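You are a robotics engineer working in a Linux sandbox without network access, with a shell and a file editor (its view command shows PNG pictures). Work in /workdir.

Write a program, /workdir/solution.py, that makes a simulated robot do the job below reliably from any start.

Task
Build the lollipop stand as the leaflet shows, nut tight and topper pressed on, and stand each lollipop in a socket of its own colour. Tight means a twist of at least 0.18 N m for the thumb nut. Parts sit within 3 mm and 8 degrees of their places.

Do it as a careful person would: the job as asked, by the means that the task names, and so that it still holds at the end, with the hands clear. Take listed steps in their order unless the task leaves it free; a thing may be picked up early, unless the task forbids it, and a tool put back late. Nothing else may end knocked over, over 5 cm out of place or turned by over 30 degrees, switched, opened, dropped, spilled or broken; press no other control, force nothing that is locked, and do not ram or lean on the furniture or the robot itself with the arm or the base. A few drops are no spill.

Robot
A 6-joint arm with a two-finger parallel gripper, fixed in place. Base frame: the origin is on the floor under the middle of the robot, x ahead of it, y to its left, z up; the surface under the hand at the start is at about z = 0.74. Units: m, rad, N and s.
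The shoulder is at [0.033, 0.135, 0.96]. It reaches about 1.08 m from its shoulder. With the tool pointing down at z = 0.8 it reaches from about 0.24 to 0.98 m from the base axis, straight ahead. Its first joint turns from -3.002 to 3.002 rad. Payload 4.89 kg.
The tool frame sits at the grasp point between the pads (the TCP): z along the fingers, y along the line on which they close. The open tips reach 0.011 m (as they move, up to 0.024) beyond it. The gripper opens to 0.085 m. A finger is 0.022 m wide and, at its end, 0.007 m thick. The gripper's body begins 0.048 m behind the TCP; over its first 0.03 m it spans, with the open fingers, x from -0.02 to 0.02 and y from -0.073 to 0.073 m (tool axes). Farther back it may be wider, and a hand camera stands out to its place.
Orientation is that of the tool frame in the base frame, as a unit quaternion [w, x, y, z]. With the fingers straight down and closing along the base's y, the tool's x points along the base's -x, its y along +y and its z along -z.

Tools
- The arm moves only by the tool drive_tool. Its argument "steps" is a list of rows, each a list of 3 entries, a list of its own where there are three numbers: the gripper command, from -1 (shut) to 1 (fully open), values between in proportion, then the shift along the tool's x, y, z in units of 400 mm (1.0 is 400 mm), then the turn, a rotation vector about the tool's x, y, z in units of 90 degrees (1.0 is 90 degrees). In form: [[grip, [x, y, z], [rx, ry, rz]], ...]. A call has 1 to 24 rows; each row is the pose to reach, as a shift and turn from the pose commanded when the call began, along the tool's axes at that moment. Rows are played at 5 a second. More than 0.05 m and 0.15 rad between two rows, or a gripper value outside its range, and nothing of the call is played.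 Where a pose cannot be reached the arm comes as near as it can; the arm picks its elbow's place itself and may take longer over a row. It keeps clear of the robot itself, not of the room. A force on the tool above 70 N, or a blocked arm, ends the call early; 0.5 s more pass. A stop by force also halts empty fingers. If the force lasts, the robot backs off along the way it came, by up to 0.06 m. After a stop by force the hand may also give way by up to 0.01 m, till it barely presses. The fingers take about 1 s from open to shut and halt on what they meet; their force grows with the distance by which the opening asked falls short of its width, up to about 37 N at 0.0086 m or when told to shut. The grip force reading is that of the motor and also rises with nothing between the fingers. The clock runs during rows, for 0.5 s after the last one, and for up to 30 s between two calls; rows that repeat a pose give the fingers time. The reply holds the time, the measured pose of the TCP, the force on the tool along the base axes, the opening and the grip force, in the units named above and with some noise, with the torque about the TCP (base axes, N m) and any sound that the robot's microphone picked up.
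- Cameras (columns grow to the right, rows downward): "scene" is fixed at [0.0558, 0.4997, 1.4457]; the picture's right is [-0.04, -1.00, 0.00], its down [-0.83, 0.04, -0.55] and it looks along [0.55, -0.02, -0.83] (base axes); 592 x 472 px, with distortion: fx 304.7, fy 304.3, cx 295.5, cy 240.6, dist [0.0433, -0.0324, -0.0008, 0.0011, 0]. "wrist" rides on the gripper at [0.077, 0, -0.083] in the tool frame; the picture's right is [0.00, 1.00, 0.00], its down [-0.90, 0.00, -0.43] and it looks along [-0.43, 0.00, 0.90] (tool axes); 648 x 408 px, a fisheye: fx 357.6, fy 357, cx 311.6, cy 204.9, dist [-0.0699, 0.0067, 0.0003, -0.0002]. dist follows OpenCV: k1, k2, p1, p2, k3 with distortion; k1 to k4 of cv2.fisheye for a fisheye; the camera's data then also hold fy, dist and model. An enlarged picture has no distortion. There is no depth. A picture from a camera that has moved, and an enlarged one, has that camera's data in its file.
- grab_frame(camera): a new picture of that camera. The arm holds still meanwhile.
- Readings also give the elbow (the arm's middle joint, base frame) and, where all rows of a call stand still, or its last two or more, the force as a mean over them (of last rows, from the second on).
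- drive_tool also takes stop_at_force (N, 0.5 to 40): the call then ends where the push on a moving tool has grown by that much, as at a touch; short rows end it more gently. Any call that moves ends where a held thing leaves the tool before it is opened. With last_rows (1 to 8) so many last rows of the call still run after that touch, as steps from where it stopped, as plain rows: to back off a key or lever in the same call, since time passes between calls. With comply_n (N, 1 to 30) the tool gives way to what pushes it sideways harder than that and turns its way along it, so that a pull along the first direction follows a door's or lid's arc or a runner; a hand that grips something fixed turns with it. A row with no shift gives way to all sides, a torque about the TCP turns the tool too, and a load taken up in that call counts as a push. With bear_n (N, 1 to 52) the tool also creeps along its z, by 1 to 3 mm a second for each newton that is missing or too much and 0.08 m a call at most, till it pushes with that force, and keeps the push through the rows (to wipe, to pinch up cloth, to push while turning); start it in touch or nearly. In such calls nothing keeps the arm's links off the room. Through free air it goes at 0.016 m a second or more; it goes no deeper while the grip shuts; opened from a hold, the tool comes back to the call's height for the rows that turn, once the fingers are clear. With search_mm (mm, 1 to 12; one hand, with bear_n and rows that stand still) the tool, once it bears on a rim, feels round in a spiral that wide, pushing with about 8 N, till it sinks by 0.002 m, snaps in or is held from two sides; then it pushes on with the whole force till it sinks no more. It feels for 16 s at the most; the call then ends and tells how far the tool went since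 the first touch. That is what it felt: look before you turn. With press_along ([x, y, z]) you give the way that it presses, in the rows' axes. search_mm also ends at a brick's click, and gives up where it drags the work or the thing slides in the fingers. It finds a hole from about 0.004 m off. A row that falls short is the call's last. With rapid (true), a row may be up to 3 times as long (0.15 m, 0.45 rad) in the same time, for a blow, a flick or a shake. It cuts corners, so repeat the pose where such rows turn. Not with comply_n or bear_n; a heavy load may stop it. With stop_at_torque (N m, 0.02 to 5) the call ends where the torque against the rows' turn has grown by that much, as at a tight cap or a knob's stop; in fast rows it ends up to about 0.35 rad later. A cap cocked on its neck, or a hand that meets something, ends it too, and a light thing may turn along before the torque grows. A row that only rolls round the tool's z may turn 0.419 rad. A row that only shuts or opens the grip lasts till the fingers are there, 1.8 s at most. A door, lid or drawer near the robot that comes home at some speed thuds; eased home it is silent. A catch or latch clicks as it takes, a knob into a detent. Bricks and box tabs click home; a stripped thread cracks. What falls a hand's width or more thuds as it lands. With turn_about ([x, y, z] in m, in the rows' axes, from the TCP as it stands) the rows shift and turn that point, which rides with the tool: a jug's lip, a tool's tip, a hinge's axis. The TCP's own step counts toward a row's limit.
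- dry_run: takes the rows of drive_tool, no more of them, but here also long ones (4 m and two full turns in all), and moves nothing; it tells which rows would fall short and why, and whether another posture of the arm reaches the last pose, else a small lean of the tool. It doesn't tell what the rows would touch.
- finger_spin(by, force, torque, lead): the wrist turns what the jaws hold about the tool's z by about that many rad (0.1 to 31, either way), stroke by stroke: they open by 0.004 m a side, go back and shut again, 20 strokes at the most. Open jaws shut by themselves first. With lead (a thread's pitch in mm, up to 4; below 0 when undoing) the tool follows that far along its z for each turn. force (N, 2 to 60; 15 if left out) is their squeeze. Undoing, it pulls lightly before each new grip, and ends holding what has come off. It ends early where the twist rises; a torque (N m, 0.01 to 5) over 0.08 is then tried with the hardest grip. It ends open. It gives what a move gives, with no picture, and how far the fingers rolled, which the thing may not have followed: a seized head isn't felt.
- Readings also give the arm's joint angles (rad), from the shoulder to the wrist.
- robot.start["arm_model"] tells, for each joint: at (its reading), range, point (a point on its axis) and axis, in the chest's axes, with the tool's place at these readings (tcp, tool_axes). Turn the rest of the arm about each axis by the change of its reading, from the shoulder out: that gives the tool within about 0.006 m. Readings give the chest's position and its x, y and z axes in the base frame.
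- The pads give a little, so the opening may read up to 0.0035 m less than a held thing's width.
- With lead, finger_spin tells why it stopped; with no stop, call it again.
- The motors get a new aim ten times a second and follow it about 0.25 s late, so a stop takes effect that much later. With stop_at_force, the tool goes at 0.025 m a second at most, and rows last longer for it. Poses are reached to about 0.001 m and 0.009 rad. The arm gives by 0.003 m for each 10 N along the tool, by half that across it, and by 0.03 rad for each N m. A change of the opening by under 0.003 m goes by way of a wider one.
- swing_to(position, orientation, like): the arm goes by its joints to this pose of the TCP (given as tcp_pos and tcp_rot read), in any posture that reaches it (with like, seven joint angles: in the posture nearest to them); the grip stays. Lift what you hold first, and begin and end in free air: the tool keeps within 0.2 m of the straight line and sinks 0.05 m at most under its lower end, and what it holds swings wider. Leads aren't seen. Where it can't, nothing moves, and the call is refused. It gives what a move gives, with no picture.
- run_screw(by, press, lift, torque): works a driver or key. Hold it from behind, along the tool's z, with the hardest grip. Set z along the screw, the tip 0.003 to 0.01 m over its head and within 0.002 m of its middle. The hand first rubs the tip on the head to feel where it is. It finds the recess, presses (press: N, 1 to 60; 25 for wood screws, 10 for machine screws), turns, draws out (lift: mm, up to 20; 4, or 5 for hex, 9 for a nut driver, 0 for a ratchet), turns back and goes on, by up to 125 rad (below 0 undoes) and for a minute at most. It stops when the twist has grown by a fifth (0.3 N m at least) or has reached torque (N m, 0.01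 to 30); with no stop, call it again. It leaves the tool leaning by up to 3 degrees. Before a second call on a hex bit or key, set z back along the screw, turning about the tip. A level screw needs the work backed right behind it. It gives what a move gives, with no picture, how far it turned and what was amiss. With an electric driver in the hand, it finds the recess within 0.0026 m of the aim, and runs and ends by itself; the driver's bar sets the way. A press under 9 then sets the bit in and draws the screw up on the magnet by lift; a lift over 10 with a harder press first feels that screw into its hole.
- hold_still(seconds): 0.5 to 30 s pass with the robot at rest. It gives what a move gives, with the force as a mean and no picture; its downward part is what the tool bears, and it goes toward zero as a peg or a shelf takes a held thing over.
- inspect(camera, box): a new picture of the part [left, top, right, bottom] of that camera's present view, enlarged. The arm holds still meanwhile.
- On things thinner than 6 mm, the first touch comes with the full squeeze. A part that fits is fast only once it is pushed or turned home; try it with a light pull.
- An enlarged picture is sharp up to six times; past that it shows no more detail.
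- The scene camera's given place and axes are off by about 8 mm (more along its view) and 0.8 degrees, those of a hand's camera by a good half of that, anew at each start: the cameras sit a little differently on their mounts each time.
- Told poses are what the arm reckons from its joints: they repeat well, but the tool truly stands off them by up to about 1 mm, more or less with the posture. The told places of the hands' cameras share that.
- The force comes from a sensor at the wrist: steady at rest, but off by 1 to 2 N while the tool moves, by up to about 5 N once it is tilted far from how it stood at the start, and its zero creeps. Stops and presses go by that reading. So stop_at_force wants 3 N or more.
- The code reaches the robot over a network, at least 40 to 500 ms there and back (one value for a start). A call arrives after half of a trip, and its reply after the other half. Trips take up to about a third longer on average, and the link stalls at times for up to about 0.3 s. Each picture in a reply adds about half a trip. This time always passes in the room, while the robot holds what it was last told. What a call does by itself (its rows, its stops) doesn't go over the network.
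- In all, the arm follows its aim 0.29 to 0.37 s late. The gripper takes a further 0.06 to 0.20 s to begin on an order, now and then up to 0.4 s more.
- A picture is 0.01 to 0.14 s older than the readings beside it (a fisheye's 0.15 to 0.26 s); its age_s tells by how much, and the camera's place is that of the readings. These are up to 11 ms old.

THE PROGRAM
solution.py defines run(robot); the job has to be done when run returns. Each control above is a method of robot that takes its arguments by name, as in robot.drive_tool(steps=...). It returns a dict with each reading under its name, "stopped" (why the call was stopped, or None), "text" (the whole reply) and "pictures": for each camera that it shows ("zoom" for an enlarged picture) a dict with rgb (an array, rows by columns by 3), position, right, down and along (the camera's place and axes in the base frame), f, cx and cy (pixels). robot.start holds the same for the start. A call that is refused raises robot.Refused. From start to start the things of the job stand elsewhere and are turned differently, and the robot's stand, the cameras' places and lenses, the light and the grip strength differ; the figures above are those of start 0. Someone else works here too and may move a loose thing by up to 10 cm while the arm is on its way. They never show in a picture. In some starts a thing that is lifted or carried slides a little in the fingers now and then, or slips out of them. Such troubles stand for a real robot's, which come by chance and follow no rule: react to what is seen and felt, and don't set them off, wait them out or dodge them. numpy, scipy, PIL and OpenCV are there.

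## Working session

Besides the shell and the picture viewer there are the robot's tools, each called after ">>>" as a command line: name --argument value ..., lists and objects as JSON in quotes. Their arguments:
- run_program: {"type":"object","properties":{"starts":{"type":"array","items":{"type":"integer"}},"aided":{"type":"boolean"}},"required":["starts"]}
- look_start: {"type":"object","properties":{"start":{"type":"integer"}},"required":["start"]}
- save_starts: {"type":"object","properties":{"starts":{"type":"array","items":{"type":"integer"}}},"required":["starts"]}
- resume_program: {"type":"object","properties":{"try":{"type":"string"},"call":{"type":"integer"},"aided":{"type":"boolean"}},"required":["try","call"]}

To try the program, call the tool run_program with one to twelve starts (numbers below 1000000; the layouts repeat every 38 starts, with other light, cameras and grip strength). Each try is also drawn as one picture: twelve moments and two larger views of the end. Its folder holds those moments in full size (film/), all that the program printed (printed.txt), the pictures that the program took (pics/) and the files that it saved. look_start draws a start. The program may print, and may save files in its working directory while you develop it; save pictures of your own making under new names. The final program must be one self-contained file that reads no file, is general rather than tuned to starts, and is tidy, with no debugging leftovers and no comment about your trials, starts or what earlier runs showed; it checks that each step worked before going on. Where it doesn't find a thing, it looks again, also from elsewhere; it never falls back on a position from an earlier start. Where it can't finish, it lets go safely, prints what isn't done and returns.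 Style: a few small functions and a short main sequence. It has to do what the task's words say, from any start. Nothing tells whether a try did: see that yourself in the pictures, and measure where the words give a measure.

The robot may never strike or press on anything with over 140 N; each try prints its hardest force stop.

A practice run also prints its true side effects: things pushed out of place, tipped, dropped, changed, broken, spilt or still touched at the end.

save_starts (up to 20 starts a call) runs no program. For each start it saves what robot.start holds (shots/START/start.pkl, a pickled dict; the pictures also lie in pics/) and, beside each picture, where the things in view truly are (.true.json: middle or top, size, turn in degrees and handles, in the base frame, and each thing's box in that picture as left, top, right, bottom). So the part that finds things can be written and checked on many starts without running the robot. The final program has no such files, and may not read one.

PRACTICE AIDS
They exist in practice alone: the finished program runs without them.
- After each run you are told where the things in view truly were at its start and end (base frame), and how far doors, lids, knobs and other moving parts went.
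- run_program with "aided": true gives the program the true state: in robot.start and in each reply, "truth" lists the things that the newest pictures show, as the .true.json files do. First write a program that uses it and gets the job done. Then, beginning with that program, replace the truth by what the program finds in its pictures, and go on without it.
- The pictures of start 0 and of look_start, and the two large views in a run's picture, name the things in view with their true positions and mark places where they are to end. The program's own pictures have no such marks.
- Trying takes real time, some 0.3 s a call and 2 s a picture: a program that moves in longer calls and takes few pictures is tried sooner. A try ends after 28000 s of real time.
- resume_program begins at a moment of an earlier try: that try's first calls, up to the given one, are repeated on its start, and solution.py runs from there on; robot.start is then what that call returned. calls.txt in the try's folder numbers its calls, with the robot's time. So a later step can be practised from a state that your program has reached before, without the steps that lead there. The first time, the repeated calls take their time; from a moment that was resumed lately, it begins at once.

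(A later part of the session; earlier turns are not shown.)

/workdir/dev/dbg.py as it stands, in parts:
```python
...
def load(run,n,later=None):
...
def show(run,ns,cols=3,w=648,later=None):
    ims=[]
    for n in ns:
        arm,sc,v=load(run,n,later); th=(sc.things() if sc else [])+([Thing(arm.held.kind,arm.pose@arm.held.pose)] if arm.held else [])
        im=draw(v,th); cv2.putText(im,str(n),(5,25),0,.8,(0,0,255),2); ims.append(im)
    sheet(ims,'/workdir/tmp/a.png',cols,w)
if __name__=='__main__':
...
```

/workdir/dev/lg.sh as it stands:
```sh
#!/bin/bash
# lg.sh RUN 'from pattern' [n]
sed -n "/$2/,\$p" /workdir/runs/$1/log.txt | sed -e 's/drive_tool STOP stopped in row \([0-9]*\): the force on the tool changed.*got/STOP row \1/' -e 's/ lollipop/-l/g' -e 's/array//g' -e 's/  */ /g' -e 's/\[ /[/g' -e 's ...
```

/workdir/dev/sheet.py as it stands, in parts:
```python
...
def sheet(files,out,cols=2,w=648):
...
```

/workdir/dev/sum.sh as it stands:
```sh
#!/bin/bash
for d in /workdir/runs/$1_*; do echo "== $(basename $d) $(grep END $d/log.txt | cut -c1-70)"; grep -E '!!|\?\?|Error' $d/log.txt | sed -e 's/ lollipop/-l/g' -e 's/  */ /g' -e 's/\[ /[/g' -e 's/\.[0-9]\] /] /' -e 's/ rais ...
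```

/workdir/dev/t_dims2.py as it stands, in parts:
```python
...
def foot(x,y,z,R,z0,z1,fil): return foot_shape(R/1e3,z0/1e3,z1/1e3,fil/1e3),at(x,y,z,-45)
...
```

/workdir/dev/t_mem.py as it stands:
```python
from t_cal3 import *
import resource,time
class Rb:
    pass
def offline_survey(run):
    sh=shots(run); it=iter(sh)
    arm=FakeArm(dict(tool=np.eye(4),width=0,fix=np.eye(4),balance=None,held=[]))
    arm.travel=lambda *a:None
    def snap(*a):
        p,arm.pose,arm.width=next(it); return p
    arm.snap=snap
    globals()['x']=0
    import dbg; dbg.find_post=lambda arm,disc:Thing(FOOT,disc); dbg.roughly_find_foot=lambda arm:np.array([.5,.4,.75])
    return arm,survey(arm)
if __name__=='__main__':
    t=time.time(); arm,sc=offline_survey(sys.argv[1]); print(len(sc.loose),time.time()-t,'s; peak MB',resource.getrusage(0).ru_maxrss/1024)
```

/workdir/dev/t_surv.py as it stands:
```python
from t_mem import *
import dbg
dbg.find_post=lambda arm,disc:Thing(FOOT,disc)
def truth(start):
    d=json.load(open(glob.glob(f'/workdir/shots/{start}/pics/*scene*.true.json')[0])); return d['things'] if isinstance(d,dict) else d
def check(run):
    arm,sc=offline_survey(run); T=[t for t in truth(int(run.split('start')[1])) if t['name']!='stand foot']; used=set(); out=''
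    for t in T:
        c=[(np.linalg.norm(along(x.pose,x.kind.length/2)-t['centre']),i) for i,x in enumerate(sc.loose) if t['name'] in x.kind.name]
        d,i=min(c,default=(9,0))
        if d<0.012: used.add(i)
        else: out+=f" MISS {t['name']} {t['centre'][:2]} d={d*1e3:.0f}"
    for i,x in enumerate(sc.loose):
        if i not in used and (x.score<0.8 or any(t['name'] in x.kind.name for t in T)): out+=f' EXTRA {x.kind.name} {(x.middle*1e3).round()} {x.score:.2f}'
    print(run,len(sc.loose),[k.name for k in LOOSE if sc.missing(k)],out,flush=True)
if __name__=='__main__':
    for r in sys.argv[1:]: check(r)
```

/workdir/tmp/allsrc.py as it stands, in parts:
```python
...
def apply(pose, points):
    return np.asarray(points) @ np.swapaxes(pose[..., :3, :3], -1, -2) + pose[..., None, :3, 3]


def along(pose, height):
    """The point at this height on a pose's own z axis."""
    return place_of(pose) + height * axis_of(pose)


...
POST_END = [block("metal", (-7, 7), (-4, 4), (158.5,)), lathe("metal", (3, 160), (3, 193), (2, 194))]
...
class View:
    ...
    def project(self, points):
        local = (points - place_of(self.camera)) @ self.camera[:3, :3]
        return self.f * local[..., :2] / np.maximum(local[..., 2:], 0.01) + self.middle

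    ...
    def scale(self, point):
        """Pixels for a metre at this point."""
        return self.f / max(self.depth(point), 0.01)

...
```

>>> run_program --starts '[14,21,10,15,17,19,20,22]'

```text
start 14: the program ran to its end; ended at 1429 s after 615 calls; force stops 0; side effects: none; picture: runs/031_start14/film.png
truly, at the start (base frame, m): stand foot middle [0.495, 0.559, 0.837], turned -67.0 degrees; large tier middle [0.332, 0.407, 0.755], turned -139.0 degrees; small tier middle [0.428, 0.766, 0.755], turned -63.0 degrees; short sleeve middle [0.271, 0.587, 0.751], turned 164.0 degrees; long sleeve middle [0.334, 0.614, 0.77], turned 122.0 degrees; collar middle [0.211, 0.474, 0.744], turned 109.0 degrees; lollipop middle [0.515, 0.396, 0.748], turned -10.0 degrees; lollipop middle [0.526, 0.182, 0.748], turned 136.0 degrees; lollipop middle [0.445, 0.262, 0.748], turned -172.0 degrees; lollipop middle [0.638, 0.347, 0.756], turned -32.0 degrees; lollipop middle [0.657, 0.401, 0.752], turned 109.0 degrees; lollipop middle [0.75, 0.139, 0.748], turned 49.0 degrees; lollipop middle [0.597, 0.221, 0.752], turned 75.0 degrees; lollipop middle [0.717, 0.415, 0.75], turned -163.0 degrees; lollipop middle [0.886, 0.237, 0.748], turned -46.0 degrees; lollipop middle [0.598, 0.434, 0.748], turned 149.0 degrees
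truly, at the end (base frame, m): large tier middle [0.423, 0.559, 0.795], turned 107.0 degrees; small tier middle [0.423, 0.559, 0.884], turned -74.0 degrees; collar middle [0.423, 0.559, 0.903], turned 76.0 degrees; lollipop middle [0.448, 0.487, 0.832], turned -159.0 degrees; lollipop middle [0.494, 0.542, 0.832], turned -98.0 degrees; lollipop middle [0.476, 0.614, 0.832], turned -47.0 degrees; lollipop middle [0.402, 0.632, 0.832], turned 42.0 degrees; lollipop middle [0.352, 0.577, 0.832], turned 102.0 degrees; lollipop middle [0.369, 0.503, 0.832], turned 132.0 degrees; lollipop middle [0.463, 0.537, 0.921], turned 80.0 degrees; lollipop middle [0.448, 0.597, 0.921], turned 1.0 degrees; lollipop middle [0.385, 0.581, 0.921], turned 51.0 degrees; lollipop middle [0.399, 0.522, 0.921], turned 160.0 degrees; thumb nut middle [0.423, 0.559, 0.914], turned -29.0 degrees; ball topper middle [0.423, 0.559, 0.963], turned 16.0 degrees

start 21: the program ran to its end; ended at 1177 s after 527 calls; force stops 0; side effects: none; picture: runs/031_start21/film.png
truly, at the start (base frame, m): stand foot middle [0.484, 0.532, 0.837], turned -150.0 degrees; large tier middle [0.191, 0.613, 0.755], turned 34.0 degrees; small tier middle [0.432, 0.854, 0.755], turned -93.0 degrees; short sleeve middle [0.338, 0.928, 0.751], turned -54.0 degrees; long sleeve middle [0.22, 0.952, 0.77], turned -106.0 degrees; collar middle [0.026, 0.571, 0.744], turned 172.0 degrees; lollipop middle [0.282, 0.229, 0.748], turned 137.0 degrees; lollipop middle [0.612, 0.394, 0.753], turned -93.0 degrees; lollipop middle [0.562, 0.062, 0.748], turned 149.0 degrees; lollipop middle [0.454, 0.215, 0.748], turned -12.0 degrees; lollipop middle [0.258, 0.36, 0.748], turned 32.0 degrees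; lollipop middle [0.33, 0.408, 0.748], turned 23.0 degrees; lollipop middle [0.418, 0.354, 0.748], turned -165.0 degrees; lollipop middle [0.287, 0.461, 0.748], turned -110.0 degrees; lollipop middle [0.344, 0.494, 0.748], turned 81.0 degrees; lollipop middle [0.627, 0.278, 0.756], turned -19.0 degrees
truly, at the end (base frame, m): large tier middle [0.416, 0.492, 0.795], turned 26.0 degrees; small tier middle [0.416, 0.492, 0.884], turned -156.0 degrees; collar middle [0.416, 0.492, 0.903], turned 112.0 degrees; lollipop middle [0.345, 0.458, 0.832], turned 140.0 degrees; lollipop middle [0.423, 0.565, 0.832], turned 16.0 degrees; lollipop middle [0.479, 0.449, 0.832], turned -118.0 degrees; lollipop middle [0.483, 0.523, 0.832], turned -89.0 degrees; lollipop middle [0.409, 0.417, 0.832], turned -179.0 degrees; lollipop middle [0.356, 0.536, 0.831], turned 52.0 degrees; lollipop middle [0.4, 0.453, 0.921], turned 170.0 degrees; lollipop middle [0.455, 0.477, 0.921], turned -131.0 degrees; lollipop middle [0.433, 0.535, 0.921], turned 10.0 degrees; lollipop middle [0.377, 0.509, 0.921], turned 80.0 degrees; thumb nut middle [0.416, 0.492, 0.914], turned -120.0 degrees; ball topper middle [0.416, 0.492, 0.963], turned 115.0 degrees

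start 10: the program ran to its end; ended at 1369 s after 538 calls; force stops 0; side effects: none; picture: runs/031_start10/film.png
truly, at the start (base frame, m): stand foot middle [0.415, 0.474, 0.837], turned -140.0 degrees; large tier middle [0.284, 0.652, 0.755], turned -42.0 degrees; small tier middle [0.458, 0.78, 0.755], turned -36.0 degrees; short sleeve middle [0.107, 0.457, 0.751], turned -97.0 degrees; long sleeve middle [0.234, 0.93, 0.77], turned 176.0 degrees; collar middle [0.525, 0.923, 0.744], turned -179.0 degrees; lollipop middle [0.564, 0.316, 0.752], turned -40.0 degrees; lollipop middle [0.832, 0.188, 0.748], turned 133.0 degrees; lollipop middle [0.538, 0.353, 0.752], turned -89.0 degrees; lollipop middle [0.637, 0.222, 0.754], turned 69.0 degrees; lollipop middle [0.426, 0.243, 0.748], turned 113.0 degrees; lollipop middle [0.553, 0.116, 0.748], turned -87.0 degrees; lollipop middle [0.658, 0.391, 0.755], turned -93.0 degrees; lollipop middle [0.553, 0.602, 0.748], turned -132.0 degrees; lollipop middle [0.611, 0.474, 0.748], turned 141.0 degrees; lollipop middle [0.829, 0.338, 0.748], turned 96.0 degrees
truly, at the end (base frame, m): stand foot middle [0.416, 0.474, 0.837], turned -141.0 degrees; large tier middle [0.417, 0.474, 0.795], turned -144.0 degrees; small tier middle [0.416, 0.474, 0.884], turned 34.0 degrees; long sleeve middle [0.417, 0.474, 0.84], turned 172.0 degrees; collar middle [0.417, 0.473, 0.903], turned 146.0 degrees; lollipop middle [0.478, 0.517, 0.832], turned 10.0 degrees; lollipop middle [0.408, 0.549, 0.832], turned 22.0 degrees; lollipop middle [0.484, 0.44, 0.832], turned -99.0 degrees; lollipop middle [0.352, 0.43, 0.832], turned 140.0 degrees; lollipop middle [0.422, 0.396, 0.832], turned -174.0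 degrees; lollipop middle [0.345, 0.504, 0.832], turned 51.0 degrees; lollipop middle [0.426, 0.515, 0.921], turned 1.0 degrees; lollipop middle [0.374, 0.484, 0.921], turned 89.0 degrees; lollipop middle [0.406, 0.433, 0.921], turned 149.0 degrees; lollipop middle [0.457, 0.464, 0.921], turned -110.0 degrees; thumb nut middle [0.416, 0.474, 0.914], turned 5.0 degrees

start 15: the program ran to its end; ended at 1604 s after 685 calls; force stops 0; side effects: none; picture: runs/031_start15/film.png
truly, at the start (base frame, m): stand foot middle [0.68, -0.4, 0.837], turned -90.0 degrees; large tier middle [0.441, -0.289, 0.755], turned 18.0 degrees; small tier middle [0.986, -0.277, 0.755], turned 42.0 degrees; short sleeve middle [0.771, -0.127, 0.751], turned 66.0 degrees; long sleeve middle [0.919, 0.024, 0.77], turned 111.0 degrees; collar middle [0.751, -0.184, 0.744], turned 18.0 degrees; lollipop middle [0.709, -0.729, 0.756], turned -103.0 degrees; lollipop middle [0.594, -0.535, 0.748], turned 101.0 degrees; lollipop middle [0.535, -0.465, 0.748], turned 92.0 degrees; lollipop middle [0.514, -0.669, 0.748], turned -147.0 degrees; lollipop middle [0.828, -0.513, 0.748], turned -6.0 degrees; lollipop middle [0.686, -0.646, 0.756], turned 130.0 degrees; lollipop middle [0.848, -0.399, 0.748], turned -121.0 degrees; lollipop middle [0.556, -0.827, 0.748], turned -40.0 degrees; lollipop middle [0.809, -0.281, 0.748], turned -33.0 degrees; lollipop middle [0.769, -0.547, 0.748], turned 37.0 degrees
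truly, at the end (base frame, m): large tier middle [0.609, -0.36, 0.795], turned 85.0 degrees; small tier middle [0.609, -0.36, 0.884], turned 83.0 degrees; collar middle [0.609, -0.36, 0.903], turned -31.0 degrees; lollipop middle [0.6, -0.437, 0.832], turned -140.0 degrees; lollipop middle [0.67, -0.406, 0.832], turned 77.0 degrees; lollipop middle [0.543, -0.393, 0.832], turned 89.0 degrees; lollipop middle [0.619, -0.286, 0.832], turned -20.0 degrees; lollipop middle [0.549, -0.319, 0.832], turned 40.0 degrees; lollipop middle [0.681, -0.33, 0.832], turned -9.0 degrees; lollipop middle [0.585, -0.324, 0.921], turned 50.0 degrees; lollipop middle [0.644, -0.336, 0.921], turned -71.0 degrees; lollipop middle [0.634, -0.395, 0.921], turned -151.0 degrees; lollipop middle [0.573, -0.388, 0.921], turned -101.0 degrees; ball topper middle [0.609, -0.36, 0.963], turned -44.0 degrees

start 17: the program ran to its end; ended at 1328 s after 613 calls; force stops 0; side effects: none; picture: runs/031_start17/film.png
truly, at the start (base frame, m): stand foot middle [0.501, 0.359, 0.837], turned -46.0 degrees; large tier middle [0.332, 0.497, 0.755], turned -167.0 degrees; small tier middle [0.533, 0.771, 0.755], turned -3.0 degrees; short sleeve middle [0.028, 0.51, 0.751], turned -78.0 degrees; long sleeve middle [0.423, 0.708, 0.77], turned -84.0 degrees; collar middle [0.562, 0.54, 0.744], turned 153.0 degrees; lollipop middle [0.597, -0.066, 0.748], turned 104.0 degrees; lollipop middle [0.777, 0.291, 0.748], turned -105.0 degrees; lollipop middle [0.575, 0.068, 0.748], turned 59.0 degrees; lollipop middle [0.836, 0.258, 0.748], turned 68.0 degrees; lollipop middle [0.626, 0.431, 0.748], turned -85.0 degrees; lollipop middle [0.793, 0.195, 0.752], turned 131.0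 degrees; lollipop middle [0.521, 0.165, 0.748], turned -75.0 degrees; lollipop middle [0.667, 0.303, 0.752], turned -169.0 degrees; lollipop middle [0.35, 0.201, 0.748], turned -168.0 degrees; lollipop middle [0.733, 0.081, 0.752], turned 10.0 degrees
truly, at the end (base frame, m): large tier middle [0.501, 0.358, 0.795], turned 130.0 degrees; small tier middle [0.501, 0.358, 0.884], turned -51.0 degrees; collar middle [0.501, 0.359, 0.903], turned 126.0 degrees; lollipop middle [0.55, 0.299, 0.832], turned -135.0 degrees; lollipop middle [0.575, 0.37, 0.832], turned 24.0 degrees; lollipop middle [0.477, 0.284, 0.832], turned 176.0 degrees; lollipop middle [0.454, 0.419, 0.832], turned 25.0 degrees; lollipop middle [0.429, 0.343, 0.832], turned 115.0 degrees; lollipop middle [0.526, 0.431, 0.832], turned -5.0 degrees; lollipop middle [0.546, 0.351, 0.921], turned -116.0 degrees; lollipop middle [0.506, 0.399, 0.921], turned -16.0 degrees; lollipop middle [0.46, 0.363, 0.921], turned 63.0 degrees; lollipop middle [0.494, 0.316, 0.921], turned 169.0 degrees; thumb nut middle [0.501, 0.358, 0.914], turned 51.0 degrees; ball topper middle [0.501, 0.358, 0.963], turned 95.0 degrees

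start 19: the program ran to its end; ended at 1263 s after 559 calls; force stops 0; side effects: none; picture: runs/031_start19/film.png
truly, at the start (base frame, m): stand foot middle [0.739, -0.104, 0.837], turned 18.0 degrees; large tier middle [0.491, 0.073, 0.755], turned 0.0 degrees; small tier middle [0.783, 0.085, 0.755], turned -108.0 degrees; short sleeve middle [0.632, 0.334, 0.751], turned 1.0 degrees; long sleeve middle [0.509, 0.196, 0.77], turned 104.0 degrees; collar middle [0.365, 0.183, 0.744], turned 114.0 degrees; lollipop middle [0.619, -0.359, 0.756], turned 86.0 degrees; lollipop middle [0.384, -0.398, 0.748], turned -100.0 degrees; lollipop middle [0.577, -0.527, 0.753], turned 166.0 degrees; lollipop middle [0.676, -0.236, 0.748], turned 91.0 degrees; lollipop middle [0.52, -0.204, 0.748], turned -44.0 degrees; lollipop middle [0.744, -0.479, 0.749], turned -20.0 degrees; lollipop middle [0.452, -0.335, 0.748], turned -102.0 degrees; lollipop middle [0.624, -0.343, 0.761], turned -33.0 degrees; lollipop middle [0.474, -0.484, 0.748], turned -3.0 degrees; lollipop middle [0.77, -0.331, 0.748], turned -103.0 degrees
truly, at the end (base frame, m): stand foot middle [0.699, -0.033, 0.837], turned 17.0 degrees; large tier middle [0.7, -0.033, 0.795], turned 13.0 degrees; small tier middle [0.699, -0.033, 0.884], turned -168.0 degrees; collar middle [0.7, -0.033, 0.903], turned 49.0 degrees; lollipop middle [0.771, -0.016, 0.832], turned -82.0 degrees; lollipop middle [0.723, 0.042, 0.832], turned 9.0 degrees; lollipop middle [0.65, 0.024, 0.832], turned 57.0 degrees; lollipop middle [0.627, -0.047, 0.832], turned 108.0 degrees; lollipop middle [0.675, -0.104, 0.832], turned 138.0 degrees; lollipop middle [0.75, -0.09, 0.832], turned 109.0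 degrees; lollipop middle [0.726, 0.002, 0.921], turned -14.0 degrees; lollipop middle [0.738, -0.055, 0.921], turned 60.0 degrees; lollipop middle [0.673, -0.067, 0.921], turned 158.0 degrees; lollipop middle [0.664, -0.007, 0.921], turned 77.0 degrees; thumb nut middle [0.699, -0.033, 0.914], turned 85.0 degrees; ball topper middle [0.699, -0.033, 0.963], turned 141.0 degrees

start 20: the program ran to its end; ended at 1354 s after 565 calls; force stops 0; side effects: none; picture: runs/031_start20/film.png
truly, at the start (base frame, m): stand foot middle [0.551, 0.481, 0.837], turned -45.0 degrees; large tier middle [0.329, 0.593, 0.755], turned 145.0 degrees; small tier middle [0.557, 0.721, 0.755], turned 129.0 degrees; short sleeve middle [0.115, 0.585, 0.751], turned -128.0 degrees; long sleeve middle [0.19, 0.882, 0.77], turned -10.0 degrees; collar middle [0.255, 0.92, 0.744], turned 154.0 degrees; lollipop middle [0.668, 0.418, 0.752], turned -81.0 degrees; lollipop middle [0.646, 0.163, 0.748], turned 31.0 degrees; lollipop middle [0.698, 0.491, 0.748], turned -168.0 degrees; lollipop middle [0.441, 0.395, 0.748], turned -65.0 degrees; lollipop middle [0.618, 0.569, 0.748], turned -138.0 degrees; lollipop middle [0.888, 0.334, 0.748], turned 69.0 degrees; lollipop middle [0.76, 0.438, 0.752], turned 108.0 degrees; lollipop middle [0.563, 0.276, 0.748], turned -29.0 degrees; lollipop middle [0.673, 0.665, 0.748], turned 5.0 degrees; lollipop middle [0.716, 0.345, 0.756], turned 32.0 degrees
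truly, at the end (base frame, m): stand foot middle [0.552, 0.482, 0.837], turned -46.0 degrees; large tier middle [0.552, 0.481, 0.795], turned 132.0 degrees; small tier middle [0.552, 0.481, 0.884], turned 131.0 degrees; long sleeve middle [0.552, 0.482, 0.84], turned -125.0 degrees; collar middle [0.553, 0.481, 0.903], turned 104.0 degrees; lollipop middle [0.602, 0.426, 0.832], turned -153.0 degrees; lollipop middle [0.478, 0.468, 0.832], turned 117.0 degrees; lollipop middle [0.501, 0.535, 0.832], turned 47.0 degrees; lollipop middle [0.626, 0.496, 0.832], turned -92.0 degrees; lollipop middle [0.529, 0.408, 0.832], turned 137.0 degrees; lollipop middle [0.593, 0.476, 0.921], turned -84.0 degrees; lollipop middle [0.551, 0.44, 0.921], turned 156.0 degrees; lollipop middle [0.509, 0.488, 0.921], turned 96.0 degrees; lollipop middle [0.555, 0.525, 0.921], turned -44.0 degrees; thumb nut middle [0.552, 0.482, 0.914], turned 138.0 degrees; ball topper middle [0.552, 0.482, 0.963], turned 117.0 degrees

start 22: the program ran to its end; ended at 1348 s after 585 calls; force stops 0; side effects: none; picture: runs/031_start22/film.png
truly, at the start (base frame, m): stand foot middle [0.484, 0.406, 0.837], turned 115.0 degrees; large tier middle [0.207, 0.415, 0.755], turned -137.0 degrees; small tier middle [0.584, 0.567, 0.755], turned -113.0 degrees; short sleeve middle [0.162, 0.733, 0.751], turned 148.0 degrees; long sleeve middle [0.435, 0.712, 0.77], turned -9.0 degrees; collar middle [0.247, 0.752, 0.744], turned -15.0 degrees; lollipop middle [0.882, 0.121, 0.748], turned -160.0 degrees; lollipop middle [0.629, 0.378, 0.748], turned -42.0 degrees; lollipop middle [0.652, -0.017, 0.748], turned 162.0 degrees; lollipop middle [0.802, 0.232, 0.753], turned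 -11.0 degrees; lollipop middle [0.35, 0.309, 0.748], turned 63.0 degrees; lollipop middle [0.763, 0.016, 0.748], turned 85.0 degrees; lollipop middle [0.59, 0.224, 0.753], turned 61.0 degrees; lollipop middle [0.808, 0.32, 0.748], turned 113.0 degrees; lollipop middle [0.536, 0.291, 0.748], turned -44.0 degrees; lollipop middle [0.494, 0.053, 0.748], turned 80.0 degrees
truly, at the end (base frame, m): large tier middle [0.485, 0.408, 0.795], turned 100.0 degrees; small tier middle [0.485, 0.408, 0.884], turned -82.0 degrees; lollipop middle [0.495, 0.333, 0.832], turned 174.0 degrees; lollipop middle [0.554, 0.379, 0.831], turned -95.0 degrees; lollipop middle [0.427, 0.362, 0.832], turned 146.0 degrees; lollipop middle [0.472, 0.483, 0.832], turned 34.0 degrees; lollipop middle [0.414, 0.434, 0.832], turned 85.0 degrees; lollipop middle [0.543, 0.459, 0.832], turned -26.0 degrees; lollipop middle [0.518, 0.382, 0.921], turned -116.0 degrees; lollipop middle [0.512, 0.443, 0.921], turned -27.0 degrees; lollipop middle [0.452, 0.432, 0.921], turned 73.0 degrees; lollipop middle [0.459, 0.37, 0.921], turned 163.0 degrees; thumb nut middle [0.485, 0.408, 0.914], turned -3.0 degrees; ball topper middle [0.485, 0.408, 0.963], turned 19.0 degrees
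```

```bash
cd /workdir/dev; ./sum.sh 031 16; tail -n 3 ../runs/031_*/printed.txt | grep -v '^$'
```

```text
== 031_start10 [ 538 1368.0] END real 2123s cpu 133s pictures 133 MB 325
 twist True n=89 ... 26 24 27 27 28 26 36 51 03 01]
== 031_start14 [ 615 1428.3] END real 2195s cpu 135s pictures 145 MB 356
[36 96] !! foot is not where it was
[342 835] ?? HOLD CHANGED green-l [13.4 -0. -21.8] #66
[342 835] !! green-l does not go into its place
 twist True n=123 ... 31 36 37 33 2 32 4 51 0 -01]
== 031_start15 [ 685 1603.4] END real 2484s cpu 138s pictures 162 MB 366
[42 113] ?? MOVE FOOT by [-69.3 40. 0. ]
[64 169] ?? foot off site by [0.3 -0. -0. ]
[417 1017] ?? HOLD CHANGED green-l [-0.9 6.8 -0.5] #86
[450 1088] !! yellow-l is not seen in the hand
[511 1224] ?? HOLD CHANGED red-l [9.2 8.5 -15.1] #112
[511 1224] !! red-l does not go into its place
[626 1486] ?? HOLD CHANGED purple-l [4.3 7.1 -4.6] #143
[628 1490] ?? MISSED small tier short 19.3 purple-l
[631 1493] ?? HOLD CHANGED purple-l [-5.3 -0.5 3.4] #144
[645 1526] ?? HOLD CHANGED orange-l [-0. 0.5 -4.5] #148
[663 1562] ?? HOLD CHANGED orange-l [4.7 -5. -7.5] #153
[665 1564] ?? HOLD CHANGED orange-l [-5.7 -0.5 7.9] #154
 twist True n=124 ... 23 2 17 23 31 38 44 49 -02 -03]
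== 031_start17 [ 613 1328.1] END real 2027s cpu 136s pictures 165 MB 427
[29 76] !! short sleeve is not where it was
[58 131] !! fingers did not close on the short sleeve
[116 252] !! large tier is not where it was
[431 963] ?? HOLD CHANGED red-l [-1.1 -7.1 -0.7] #109
[442 986] !! yellow-l is not where it was
[461 1027] ?? HOLD CHANGED yellow-l [-0.2 0.2 -4.2] #120
[510 1120] ?? HOLD CHANGED orange-l [6.2 -0.1 -7.6] #134
[513 1127] ?? HOLD CHANGED orange-l [-6. -0.1 8.1] #135
[546 1193] ?? HOLD CHANGED orange-l [-0.5 0.2 -5.8] #145
[548 1197] ?? HOLD CHANGED orange-l [0.4 -0.1 5. ] #146
[562 1219] ?? HOLD CHANGED orange-l [-1.1 -8.7 -0.3] #149
[565 1227] ?? HOLD CHANGED orange-l [13.5 -6.6 -27.2] #150
[565 1227] !! orange-l does not go into its place
 twist True n=89 ... 23 25 28 23 23 26 43 57 -01 0]
== 031_start19 [ 559 1262.3] END real 1977s cpu 135s pictures 145 MB 327
[42 107] ?? MOVE FOOT by [-40. 69.3 0. ]
[63 159] ?? foot off site by [1.5 1.1 0. ]
[116 273] !! fingers did not close on the collar
[134 311] !! collar is not where it was
[136 314] !! collar is not where it was
[138 317] !! collar is not where it was
[140 320] !! collar is not where it was
 twist True n=95 ... 16 13 1 07 13 25 37 46 -01 01]
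== 031_start20 [ 565 1352.9] END real 2113s cpu 137s pictures 141 MB 325
[86 219] ?? HOLD CHANGED purple-l [-5.5 10.5 15.5] #28
[122 301] ?? MISSED foot short 88.2 long sleeve
[167 394] !! thumb nut is not where it was
[415 1034] #96 ?? NOT IN SOCKET large tier
[415 1034] ?? MISSED large tier short -0.1 green-l
[418 1038] ?? HOLD CHANGED green-l [-0.9 8. -0.5] #97
[465 1141] ?? HOLD CHANGED purple-l [-1.5 -6.8 0. ] #111
 twist True n=95 ... 26 27 3 27 31 29 32 58 0 -01]
== 031_start21 [ 527 1177.3] END real 1824s cpu 117s pictures 136 MB 337
[59 142] ?? MOVE FOOT by [-69.3 -40. 0. ]
[81 192] ?? foot off site by [0.7 -0.5 -0.2]
[90 215] ?? HOLD CHANGED purple-l [-1.7 -13.1 -0. ] #30
[330 784] ?? MISSED large tier short 19.5 green-l
[333 786] ?? HOLD CHANGED green-l [12.9 6.4 -22.7] #74
[333 786] !! green-l does not go into its place
[355 837] !! green-l is not where it was
[410 949] ?? HOLD CHANGED red-l [9. 6.9 -9.8] #98
[412 951] ?? HOLD CHANGED red-l [-9.9 0.3 9.8] #99
 twist True n=81 ... 23 25 22 27 25 26 24 46 -01 -01]
== 031_start22 [ 585 1347.8] END real 2260s cpu 104s pictures 135 MB 325
[54 140] ?? MISSED foot short 116.3 large tier
[60 151] ?? MISSED foot short 116.3 large tier
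[66 163] ?? MISSED foot short 115.6 large tier
[72 175] ?? MISSED foot short 116.1 large tier
[78 186] ?? MISSED foot short 116.0 large tier
[84 198] ?? MISSED foot short 116.1 large tier
[90 209] ?? MISSED foot short 118.5 large tier
[98 226] ?? MISSED foot short 151.7 large tier
[101 228] !! large tier does not go into its place
[357 858] ?? HOLD CHANGED green-l [-2. -7.4 0.6] #67
[386 925] ?? HOLD CHANGED yellow-l [-2.1 0.3 3.7] #76
[549 1274] ?? HOLD CHANGED orange-l [-0.6 0.2 4.1] #124
 twist True n=117 ... 15 23 28 27 32 36 42 48 01 0]
==> ../runs/031_start10/printed.txt <==
==> ../runs/031_start14/printed.txt <==
==> ../runs/031_start15/printed.txt <==
==> ../runs/031_start17/printed.txt <==
==> ../runs/031_start19/printed.txt <==
==> ../runs/031_start20/printed.txt <==
==> ../runs/031_start21/printed.txt <==
==> ../runs/031_start22/printed.txt <==
```

View /workdir/runs/031_start15/film.png

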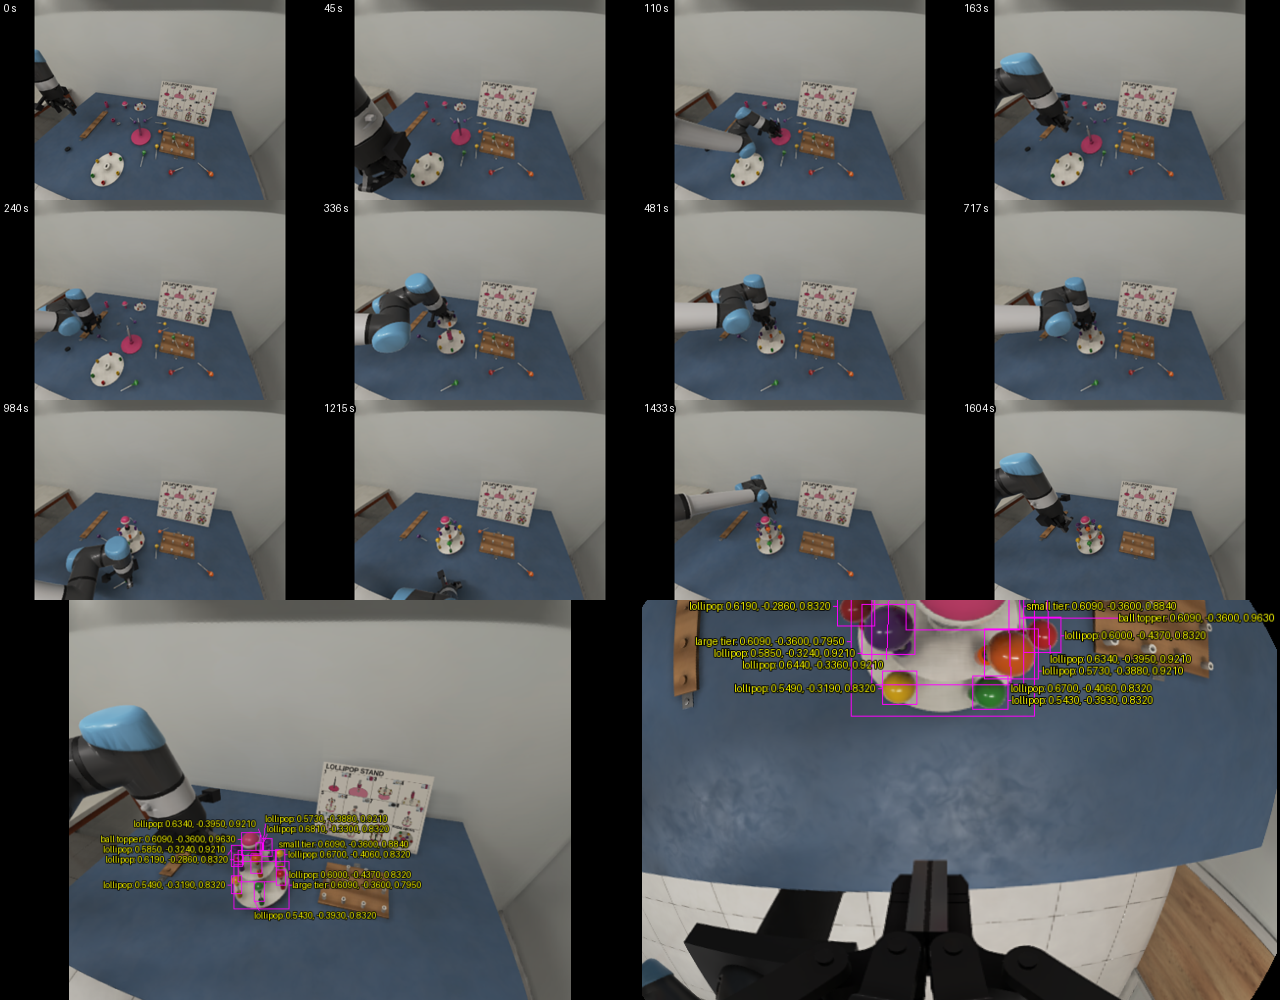

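```bash
cd /workdir/dev; ./lg.sh 031_start22 'PICK large tier' 48; head -3 ../runs/031_start22/log.txt | tail -2 | cut -c1-200
```

```text
[42 111] PICK large tier [208. 415. 746.] tilt 0 goals 1
[44 117] #18 confirm large tier s 0.76 moved [0.4 -1. -0.2] tilt 0
[45 119] grasp cost 2.6 gap 50 lean [40. 0.] tool tilt 40
[49 127] #19 hold s [0.73] grip [0.2 -0.5 14.3] lean [40. -0.1] tip moved [-0.1 -1. 0.8] w 31.7
[51 131] #20 hold s [0.73] grip [0.3 -0.4 13.8] lean [40.1 0. ] tip moved [0.1 0.1 -0.6] w 31.7
[51 131] host foot [-0.2 1. 0.1] turn [-0. 0. 0.2] s [0.91, 1.0]
[54 140] drive_tool STOP stopped in row 4 F [1.2, -0.7, -0.1] z 0.9288 w 0.0317 
[54 140] ?? MISSED foot short 116.3 raised 0.0 side [0.5 -0.2] large tier
[57 143] #21 hold s [0.74] grip [0.6 -0.4 13.8] lean [40.1 0. ] tip moved [0.3 -0. -0. ] w 31.7
[57 143] host foot [0.2 -0.2 0. ] turn [-0. 0. 0.4] s [0.91, 1.0]
[60 151] drive_tool STOP stopped in row 4 F [0.7, 0.1, 0.3] z 0.929 w 0.0317 
[60 151] ?? MISSED foot short 116.3 raised 0.0 side [0.2 0.3] large tier
[63 154] #22 hold s [0.77] grip [0.9 -0.5 14.1] lean [40.1 0.1] tip moved [0.3 -0.1 0.3] w 31.7
[63 154] host foot [-0.1 0.2 -0.1] turn [-0. -0. 0.2] s [0.92, 1.0]
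[66 163] drive_tool STOP stopped in row 4 F [0.4, -0.7, 0.9] z 0.9287 w 0.0317 
[66 163] ?? MISSED foot short 115.6 raised 0.0 side [-0.4 -0.6] large tier
[69 166] #23 hold s [0.74] grip [0.7 -0.5 13.8] lean [40. 0.1] tip moved [-0.2 -0. -0.2] w 31.7
[69 166] host foot [0.1 -0. 0.2] turn [-0. 0. 0.2] s [0.91, 0.99]
[72 175] drive_tool STOP stopped in row 4 F [0.8, -0.6, 1.1] z 0.929 w 0.0317 
[72 175] ?? MISSED foot short 116.1 raised 0.0 side [1.3 1. ] large tier
[75 178] #24 hold s [0.74] grip [0.4 -0.6 14.2] lean [40. 0.1] tip moved [-0.3 -0. 0.4] w 31.7
[75 178] host foot [-0.4 -0.1 -0.1] turn [-0. 0. 0.2] s [0.9, 1.0]
[78 186] drive_tool STOP stopped in row 4 F [0.8, -0.5, 0.6] z 0.9289 w 0.0317 
[78 186] ?? MISSED foot short 116.0 raised 0.0 side [0.1 0.6] large tier
[81 189] #25 hold s [0.74] grip [0.7 -0.7 13.8] lean [40.1 0.1] tip moved [0.4 -0.1 -0.5] w 31.7
[81 189] host foot [0.3 0.1 0.1] turn [-0. 0. 0.] s [0.9, 1.0]
[84 198] drive_tool STOP stopped in row 4 F [1.6, -1.0, 0.5] z 0.9289 w 0.0317 
[84 198] ?? MISSED foot short 116.1 raised 0.0 side [0.5 -0.3] large tier
[87 201] #26 hold s [0.74] grip [0.7 -0.5 13.7] lean [40. 0.1] tip moved [-0. 0.2 -0. ] w 31.7
[87 201] host foot [-0. 0.2 -0.1] turn [-0. 0. 0.4] s [0.89, 1.0]
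[90 209] drive_tool STOP stopped in row 3 F [0.2, -0.7, -0.6] z 0.9312 w 0.0317 
[90 209] ?? MISSED foot short 118.5 raised 0.0 side [-0.1 -0.1] large tier
[93 212] #27 hold s [0.74] grip [0.7 -0.3 13.9] lean [40.1 0.1] tip moved [-0.1 0.2 0.1] w 31.7
[93 212] host foot [-0. -0.3 0.1] turn [-0. 0. 0.3] s [0.9, 1.0]
[96 221] #28 hold s [0.88] grip [-0. 0.1 14.3] lean [40.2 -0.1] tip moved [-0.7 0.3 0.4] w 31.7
[96 221] host foot [-0.5 -0.8 0.4] turn [-0. -0. -0.] s [0.9, 1.0]
[98 226] drive_tool STOP stopped in row 10 F [-3.8, -0.3, 0.8] z 0.9647 w 0.0317 
[98 226] ?? MISSED foot short 151.7 raised 0.0 side [-0.6 -0.9] large tier
[101 228] #29 hold s [0.81] grip [0. -0. 14.1] lean [40.2 -0.2] tip moved [0.1 -0.1 -0.2] w 31.7
[101 228] host foot [-0.1 -0.2 0.2] turn [-0. -0. -0.2] s [0.91, 1.0]
[101 228] !! TROUBLE the large tier does not go into its place
[107 248] drive_tool STOP stopped in row 5 F [-0.5, 0.5, 0.9] z 0.7779 w 0.0317 
[120 274] #34 find_stand [0.95] [(([0.5, 0.4, -0.1]), 1.2)]
[123 281] #35 post s 0.99 [-0.8 0.1 -0. ] turned -12.9
[123 281] PICK large tier [256. 901. 751.] tilt 0 goals 1
[125 287] #36 confirm large tier s 0.86 moved [0.9 0.1 -4.8] tilt 0
[126 289] grasp cost 2.4 gap 50 lean [40. -0.] tool tilt 40
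[130 297] #37 hold s [0.77] grip [1.5 -0.2 14.5] lean [40.2 0. ] tip moved [0.5 0.1 0.5] w 31.7
[  27   53.0]   #13 post s 1.00 [-0.8 -0.1  0. ] turned -65.2
[  27   53.0] scene: foot [484.6 406.5 740.5] yaw 114.8 1.0 fixtures [0.81, 0.68, 0.57] loose 17 [] fix [ -1.1  -4.5 -16. ] [-0.3  0.4  0.3]
```

```bash
cd /workdir/dev; ./lg.sh 031_start22 'PICK short' 20; cat > t_x.py <<'E'
from t_surv import *
ims=[]
for n in (13,16,17,20,24,28,29,35):
    arm,sc,v=load('031_start22',n,later=max(n,14))
    im=np.clip(v.rgb*(110/v.level),0,255).astype('u1')[:,:,::-1].copy()
    c=v.project(along(sc.foot.pose,.15)).round().astype(int); r=int(0.035*v.scale(along(sc.foot.pose,.15)))
    P=v.project(apply(sc.foot.pose,POST_END[0].points))[[0,1,3,2]]
    big=cv2.resize(cv2.getRectSubPix(im,(2*r,2*r),(float(c[0]),float(c[1]))),(320,320),interpolation=cv2.INTER_CUBIC)
    cv2.polylines(big,[((P-c)*160/r+160).round().astype(np.int32)],True,(0,255,0),1); cv2.putText(big,str(n),(5,25),0,.8,(0,0,255),2); ims.append(big)
sheet(ims,'/workdir/tmp/a.png',4,320)
E
python3 t_x.py
```

```text
[27 53] PICK short sleeve [163. 733. 752.] tilt 0 goals 1
[29 82] #14 confirm short sleeve s 1.00 moved [-0.7 -0.8 0.3] tilt 0
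[30 84] grasp cost 2.2 gap 45 lean [40. 0.] tool tilt 40
[34 92] #15 hold s [0.78] grip [3.2 -0.1 16.2] lean [40.1 -0. ] tip moved [-0.1 -0.3 0.1] w 26.4
[36 97] #16 hold s [0.79] grip [3.5 -0.7 16.4] lean [40.1 0. ] tip moved [0.3 -0.5 0.1] w 26.4
[36 97] host foot [0.9 -0.3 0.2] turn [0.1 -0.1 0.1] s [0.92, 0.96]
[39 107] drive_tool STOP stopped in row 11 ['heard: thud'] F [-0.4, -0.6, 1.7] z 0.8875 w 0.0079 
[39 107] lower on foot short 101.1 raised 0.0 side [-0.5 0.5] short sleeve
[42 111] #17 shows short sleeve True [0.81]
[42 111] #17 left short sleeve at goal
[42 111] PICK large tier [208. 415. 746.] tilt 0 goals 1
[44 117] #18 confirm large tier s 0.76 moved [0.4 -1. -0.2] tilt 0
[45 119] grasp cost 2.6 gap 50 lean [40. 0.] tool tilt 40
[49 127] #19 hold s [0.73] grip [0.2 -0.5 14.3] lean [40. -0.1] tip moved [-0.1 -1. 0.8] w 31.7
[51 131] #20 hold s [0.73] grip [0.3 -0.4 13.8] lean [40.1 0. ] tip moved [0.1 0.1 -0.6] w 31.7
[51 131] host foot [-0.2 1. 0.1] turn [-0. 0. 0.2] s [0.91, 1.0]
[54 140] drive_tool STOP stopped in row 4 F [1.2, -0.7, -0.1] z 0.9288 w 0.0317 
[54 140] ?? MISSED foot short 116.3 raised 0.0 side [0.5 -0.2] large tier
[57 143] #21 hold s [0.74] grip [0.6 -0.4 13.8] lean [40.1 0. ] tip moved [0.3 -0. -0. ] w 31.7
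[57 143] host foot [0.2 -0.2 0. ] turn [-0. 0. 0.4] s [0.91, 1.0]
```

View /workdir/tmp/a.png

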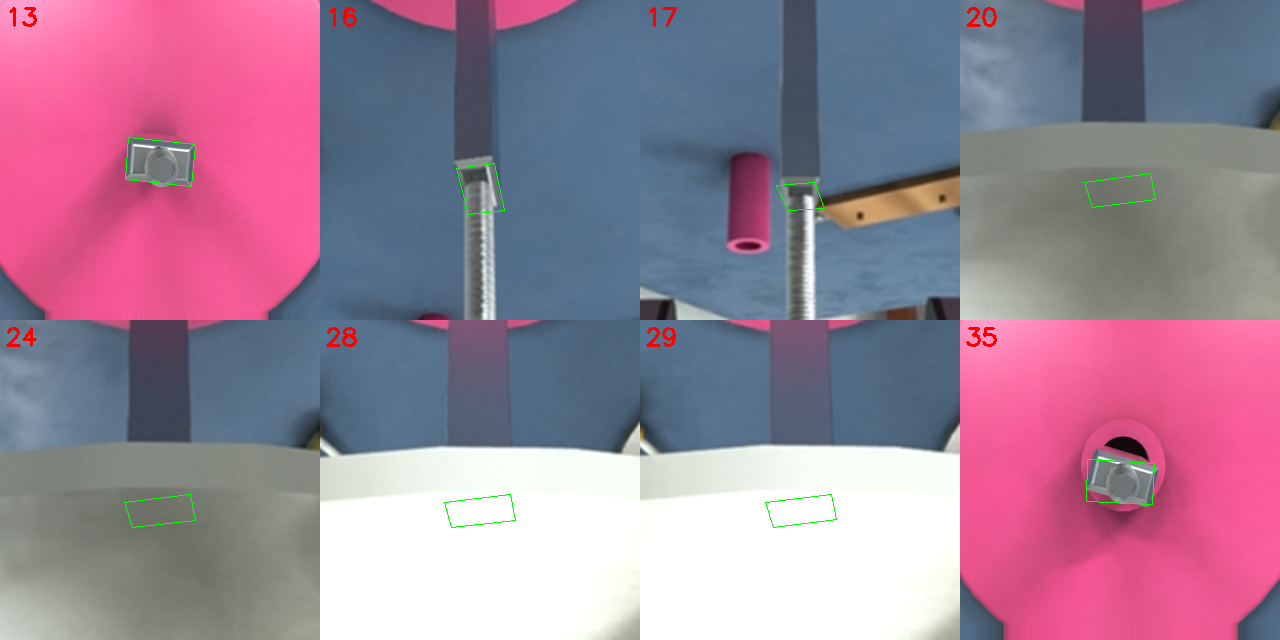

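```bash
cd /workdir/dev; for d in ../runs/03[01]_*; do echo "$(basename $d): $(grep -B3 -A4 'lower on foot.*topper' $d/log.txt | grep -E 'STOP|lower|drive_tool' | sed -e 's/drive_tool//' -e 's/  */ /g' -e 's/stopped in //' -e 's/^\[[^]]*\]//' -e 's/raised.*//' -e 's/w 0.*//' | tr '\n' ';' | cut -c1-260)"; done; grep -h -E "w 0.0(0|1)[0-9]* *$" ../runs/0{27,30,31}_*/log.txt | grep STOP | cut -c1-170 | head -20
```

```text
030_start10: 
030_start13:  ['heard: snap'] F [1.5, 4.6, 1.3] z 0.987 ; lower on foot short 0.2 ; STOP row 8 F [0.0, 1.0, 0.0] z 0.987 ;
030_start14:  lower on foot short 0.2 ; STOP row 9 ['heard: snap'] F [1.3, -0.1, -1.4] z 0.9874 ;
030_start16:  ['heard: snap'] F [0.2, 0.9, 2.3] z 0.9867 ; lower on foot short 0.2 ; STOP row 7 F [1.2, 0.2, 1.0] z 0.9865 ;
030_start18:  lower on foot short 0.9 ; STOP row 8 ['heard: snap'] F [0.5, 0.2, 0.2] z 0.9879 ;
030_start3:  ['heard: snap'] F [2.5, -0.2, 3.7] z 0.988 ; lower on foot short 0.4 ; STOP row 8 F [1.5, -0.8, 1.5] z 0.9875 ;
030_start4:  ['heard: snap'] F [-0.4, -1.2, 2.0] z 0.9873 ; lower on foot short -0.3 ; STOP row 9 F [0.4, -0.8, -0.7] z 0.9873 ;
030_start9:  STOP row 12 ['heard: snap'] F [0.2, 0.1, 2.3] z 0.9894 ; lower on foot short -0.2 ; STOP row 8 F [1.0, 0.5, 1.8] z 0.9894 ;
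031_start10:  ['heard: snap'] F [-3.7, -1.7, 2.7] z 0.9887 ; lower on foot short 0.6 ; STOP row 8 F [-1.8, 0.1, 1.2] z 0.9887 ;
031_start14:  lower on foot short 0.3 ; STOP row 9 ['heard: snap'] F [1.0, -0.9, 0.1] z 0.9882 ;
031_start15:  ['heard: snap'] F [-0.2, -0.7, 3.5] z 0.9891 ; lower on foot short 0.3 ; STOP row 9 F [0.5, 0.2, 0.5] z 0.9891 ;
031_start17:  ['heard: snap'] F [-1.0, -1.5, 3.8] z 0.9879 ; lower on foot short 0.8 ; STOP row 8 F [0.0, -0.2, 1.6] z 0.9879 ;
031_start19:  ['heard: snap'] F [-1.7, -0.7, 3.7] z 0.9892 ; lower on foot short 0.6 ; STOP row 8 F [0.8, -0.7, 0.0] z 0.9892 ;
031_start20:  ['heard: snap'] F [0.1, 2.6, 3.4] z 0.9878 ; lower on foot short 0.5 ; STOP row 9 F [1.6, 2.6, 1.1] z 0.9878 ;
031_start21:  ['heard: snap'] F [1.2, -3.8, 3.0] z 0.9866 ; lower on foot short 0.0 ; STOP row 8 F [0.3, -0.7, -0.5] z 0.9866 ;
031_start22:  ['heard: snap'] F [-0.4, -0.3, 4.8] z 0.989 ; lower on foot short 0.2 ; STOP row 7 F [0.3, -0.2, 0.4] z 0.989 ;
[ 476 1166.6]     drive_tool STOP stopped in row 5  F [0.2, 0.0, -0.7] z 0.7673 w 0.0039 
[ 492 1200.1]     drive_tool STOP stopped in row 5  F [-0.2, -0.2, -0.6] z 0.7665 w 0.0039 
[ 540 1309.6]     drive_tool STOP stopped in row 5  F [0.0, -0.8, -0.4] z 0.7659 w 0.0039 
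[ 556 1346.9]     drive_tool STOP stopped in row 5  F [0.5, -0.6, -0.7] z 0.7654 w 0.0039 
[ 604 1454.3]     drive_tool STOP stopped in row 5  F [-0.4, -1.1, -0.7] z 0.7663 w 0.0039 
[ 620 1487.9]     drive_tool STOP stopped in row 5  F [-0.8, -0.5, 0.0] z 0.7667 w 0.0039 
[ 636 1521.5]     drive_tool STOP stopped in row 5  F [-1.2, -0.9, -0.1] z 0.7673 w 0.0039 
[ 652 1555.6]     drive_tool STOP stopped in row 5  F [-0.1, -0.6, 0.2] z 0.7657 w 0.0039 
[ 786 1856.6]     drive_tool STOP stopped in row 5  F [0.6, -0.2, -0.1] z 0.7668 w 0.0039 
[ 463 1028.7]     drive_tool STOP stopped in row 5  F [0.7, 0.6, 0.8] z 0.7667 w 0.0039 
[  39  107.4]     drive_tool STOP stopped in row 11 ['heard: thud'] F [-0.4, -0.6, 1.7] z 0.8875 w 0.0079 
```

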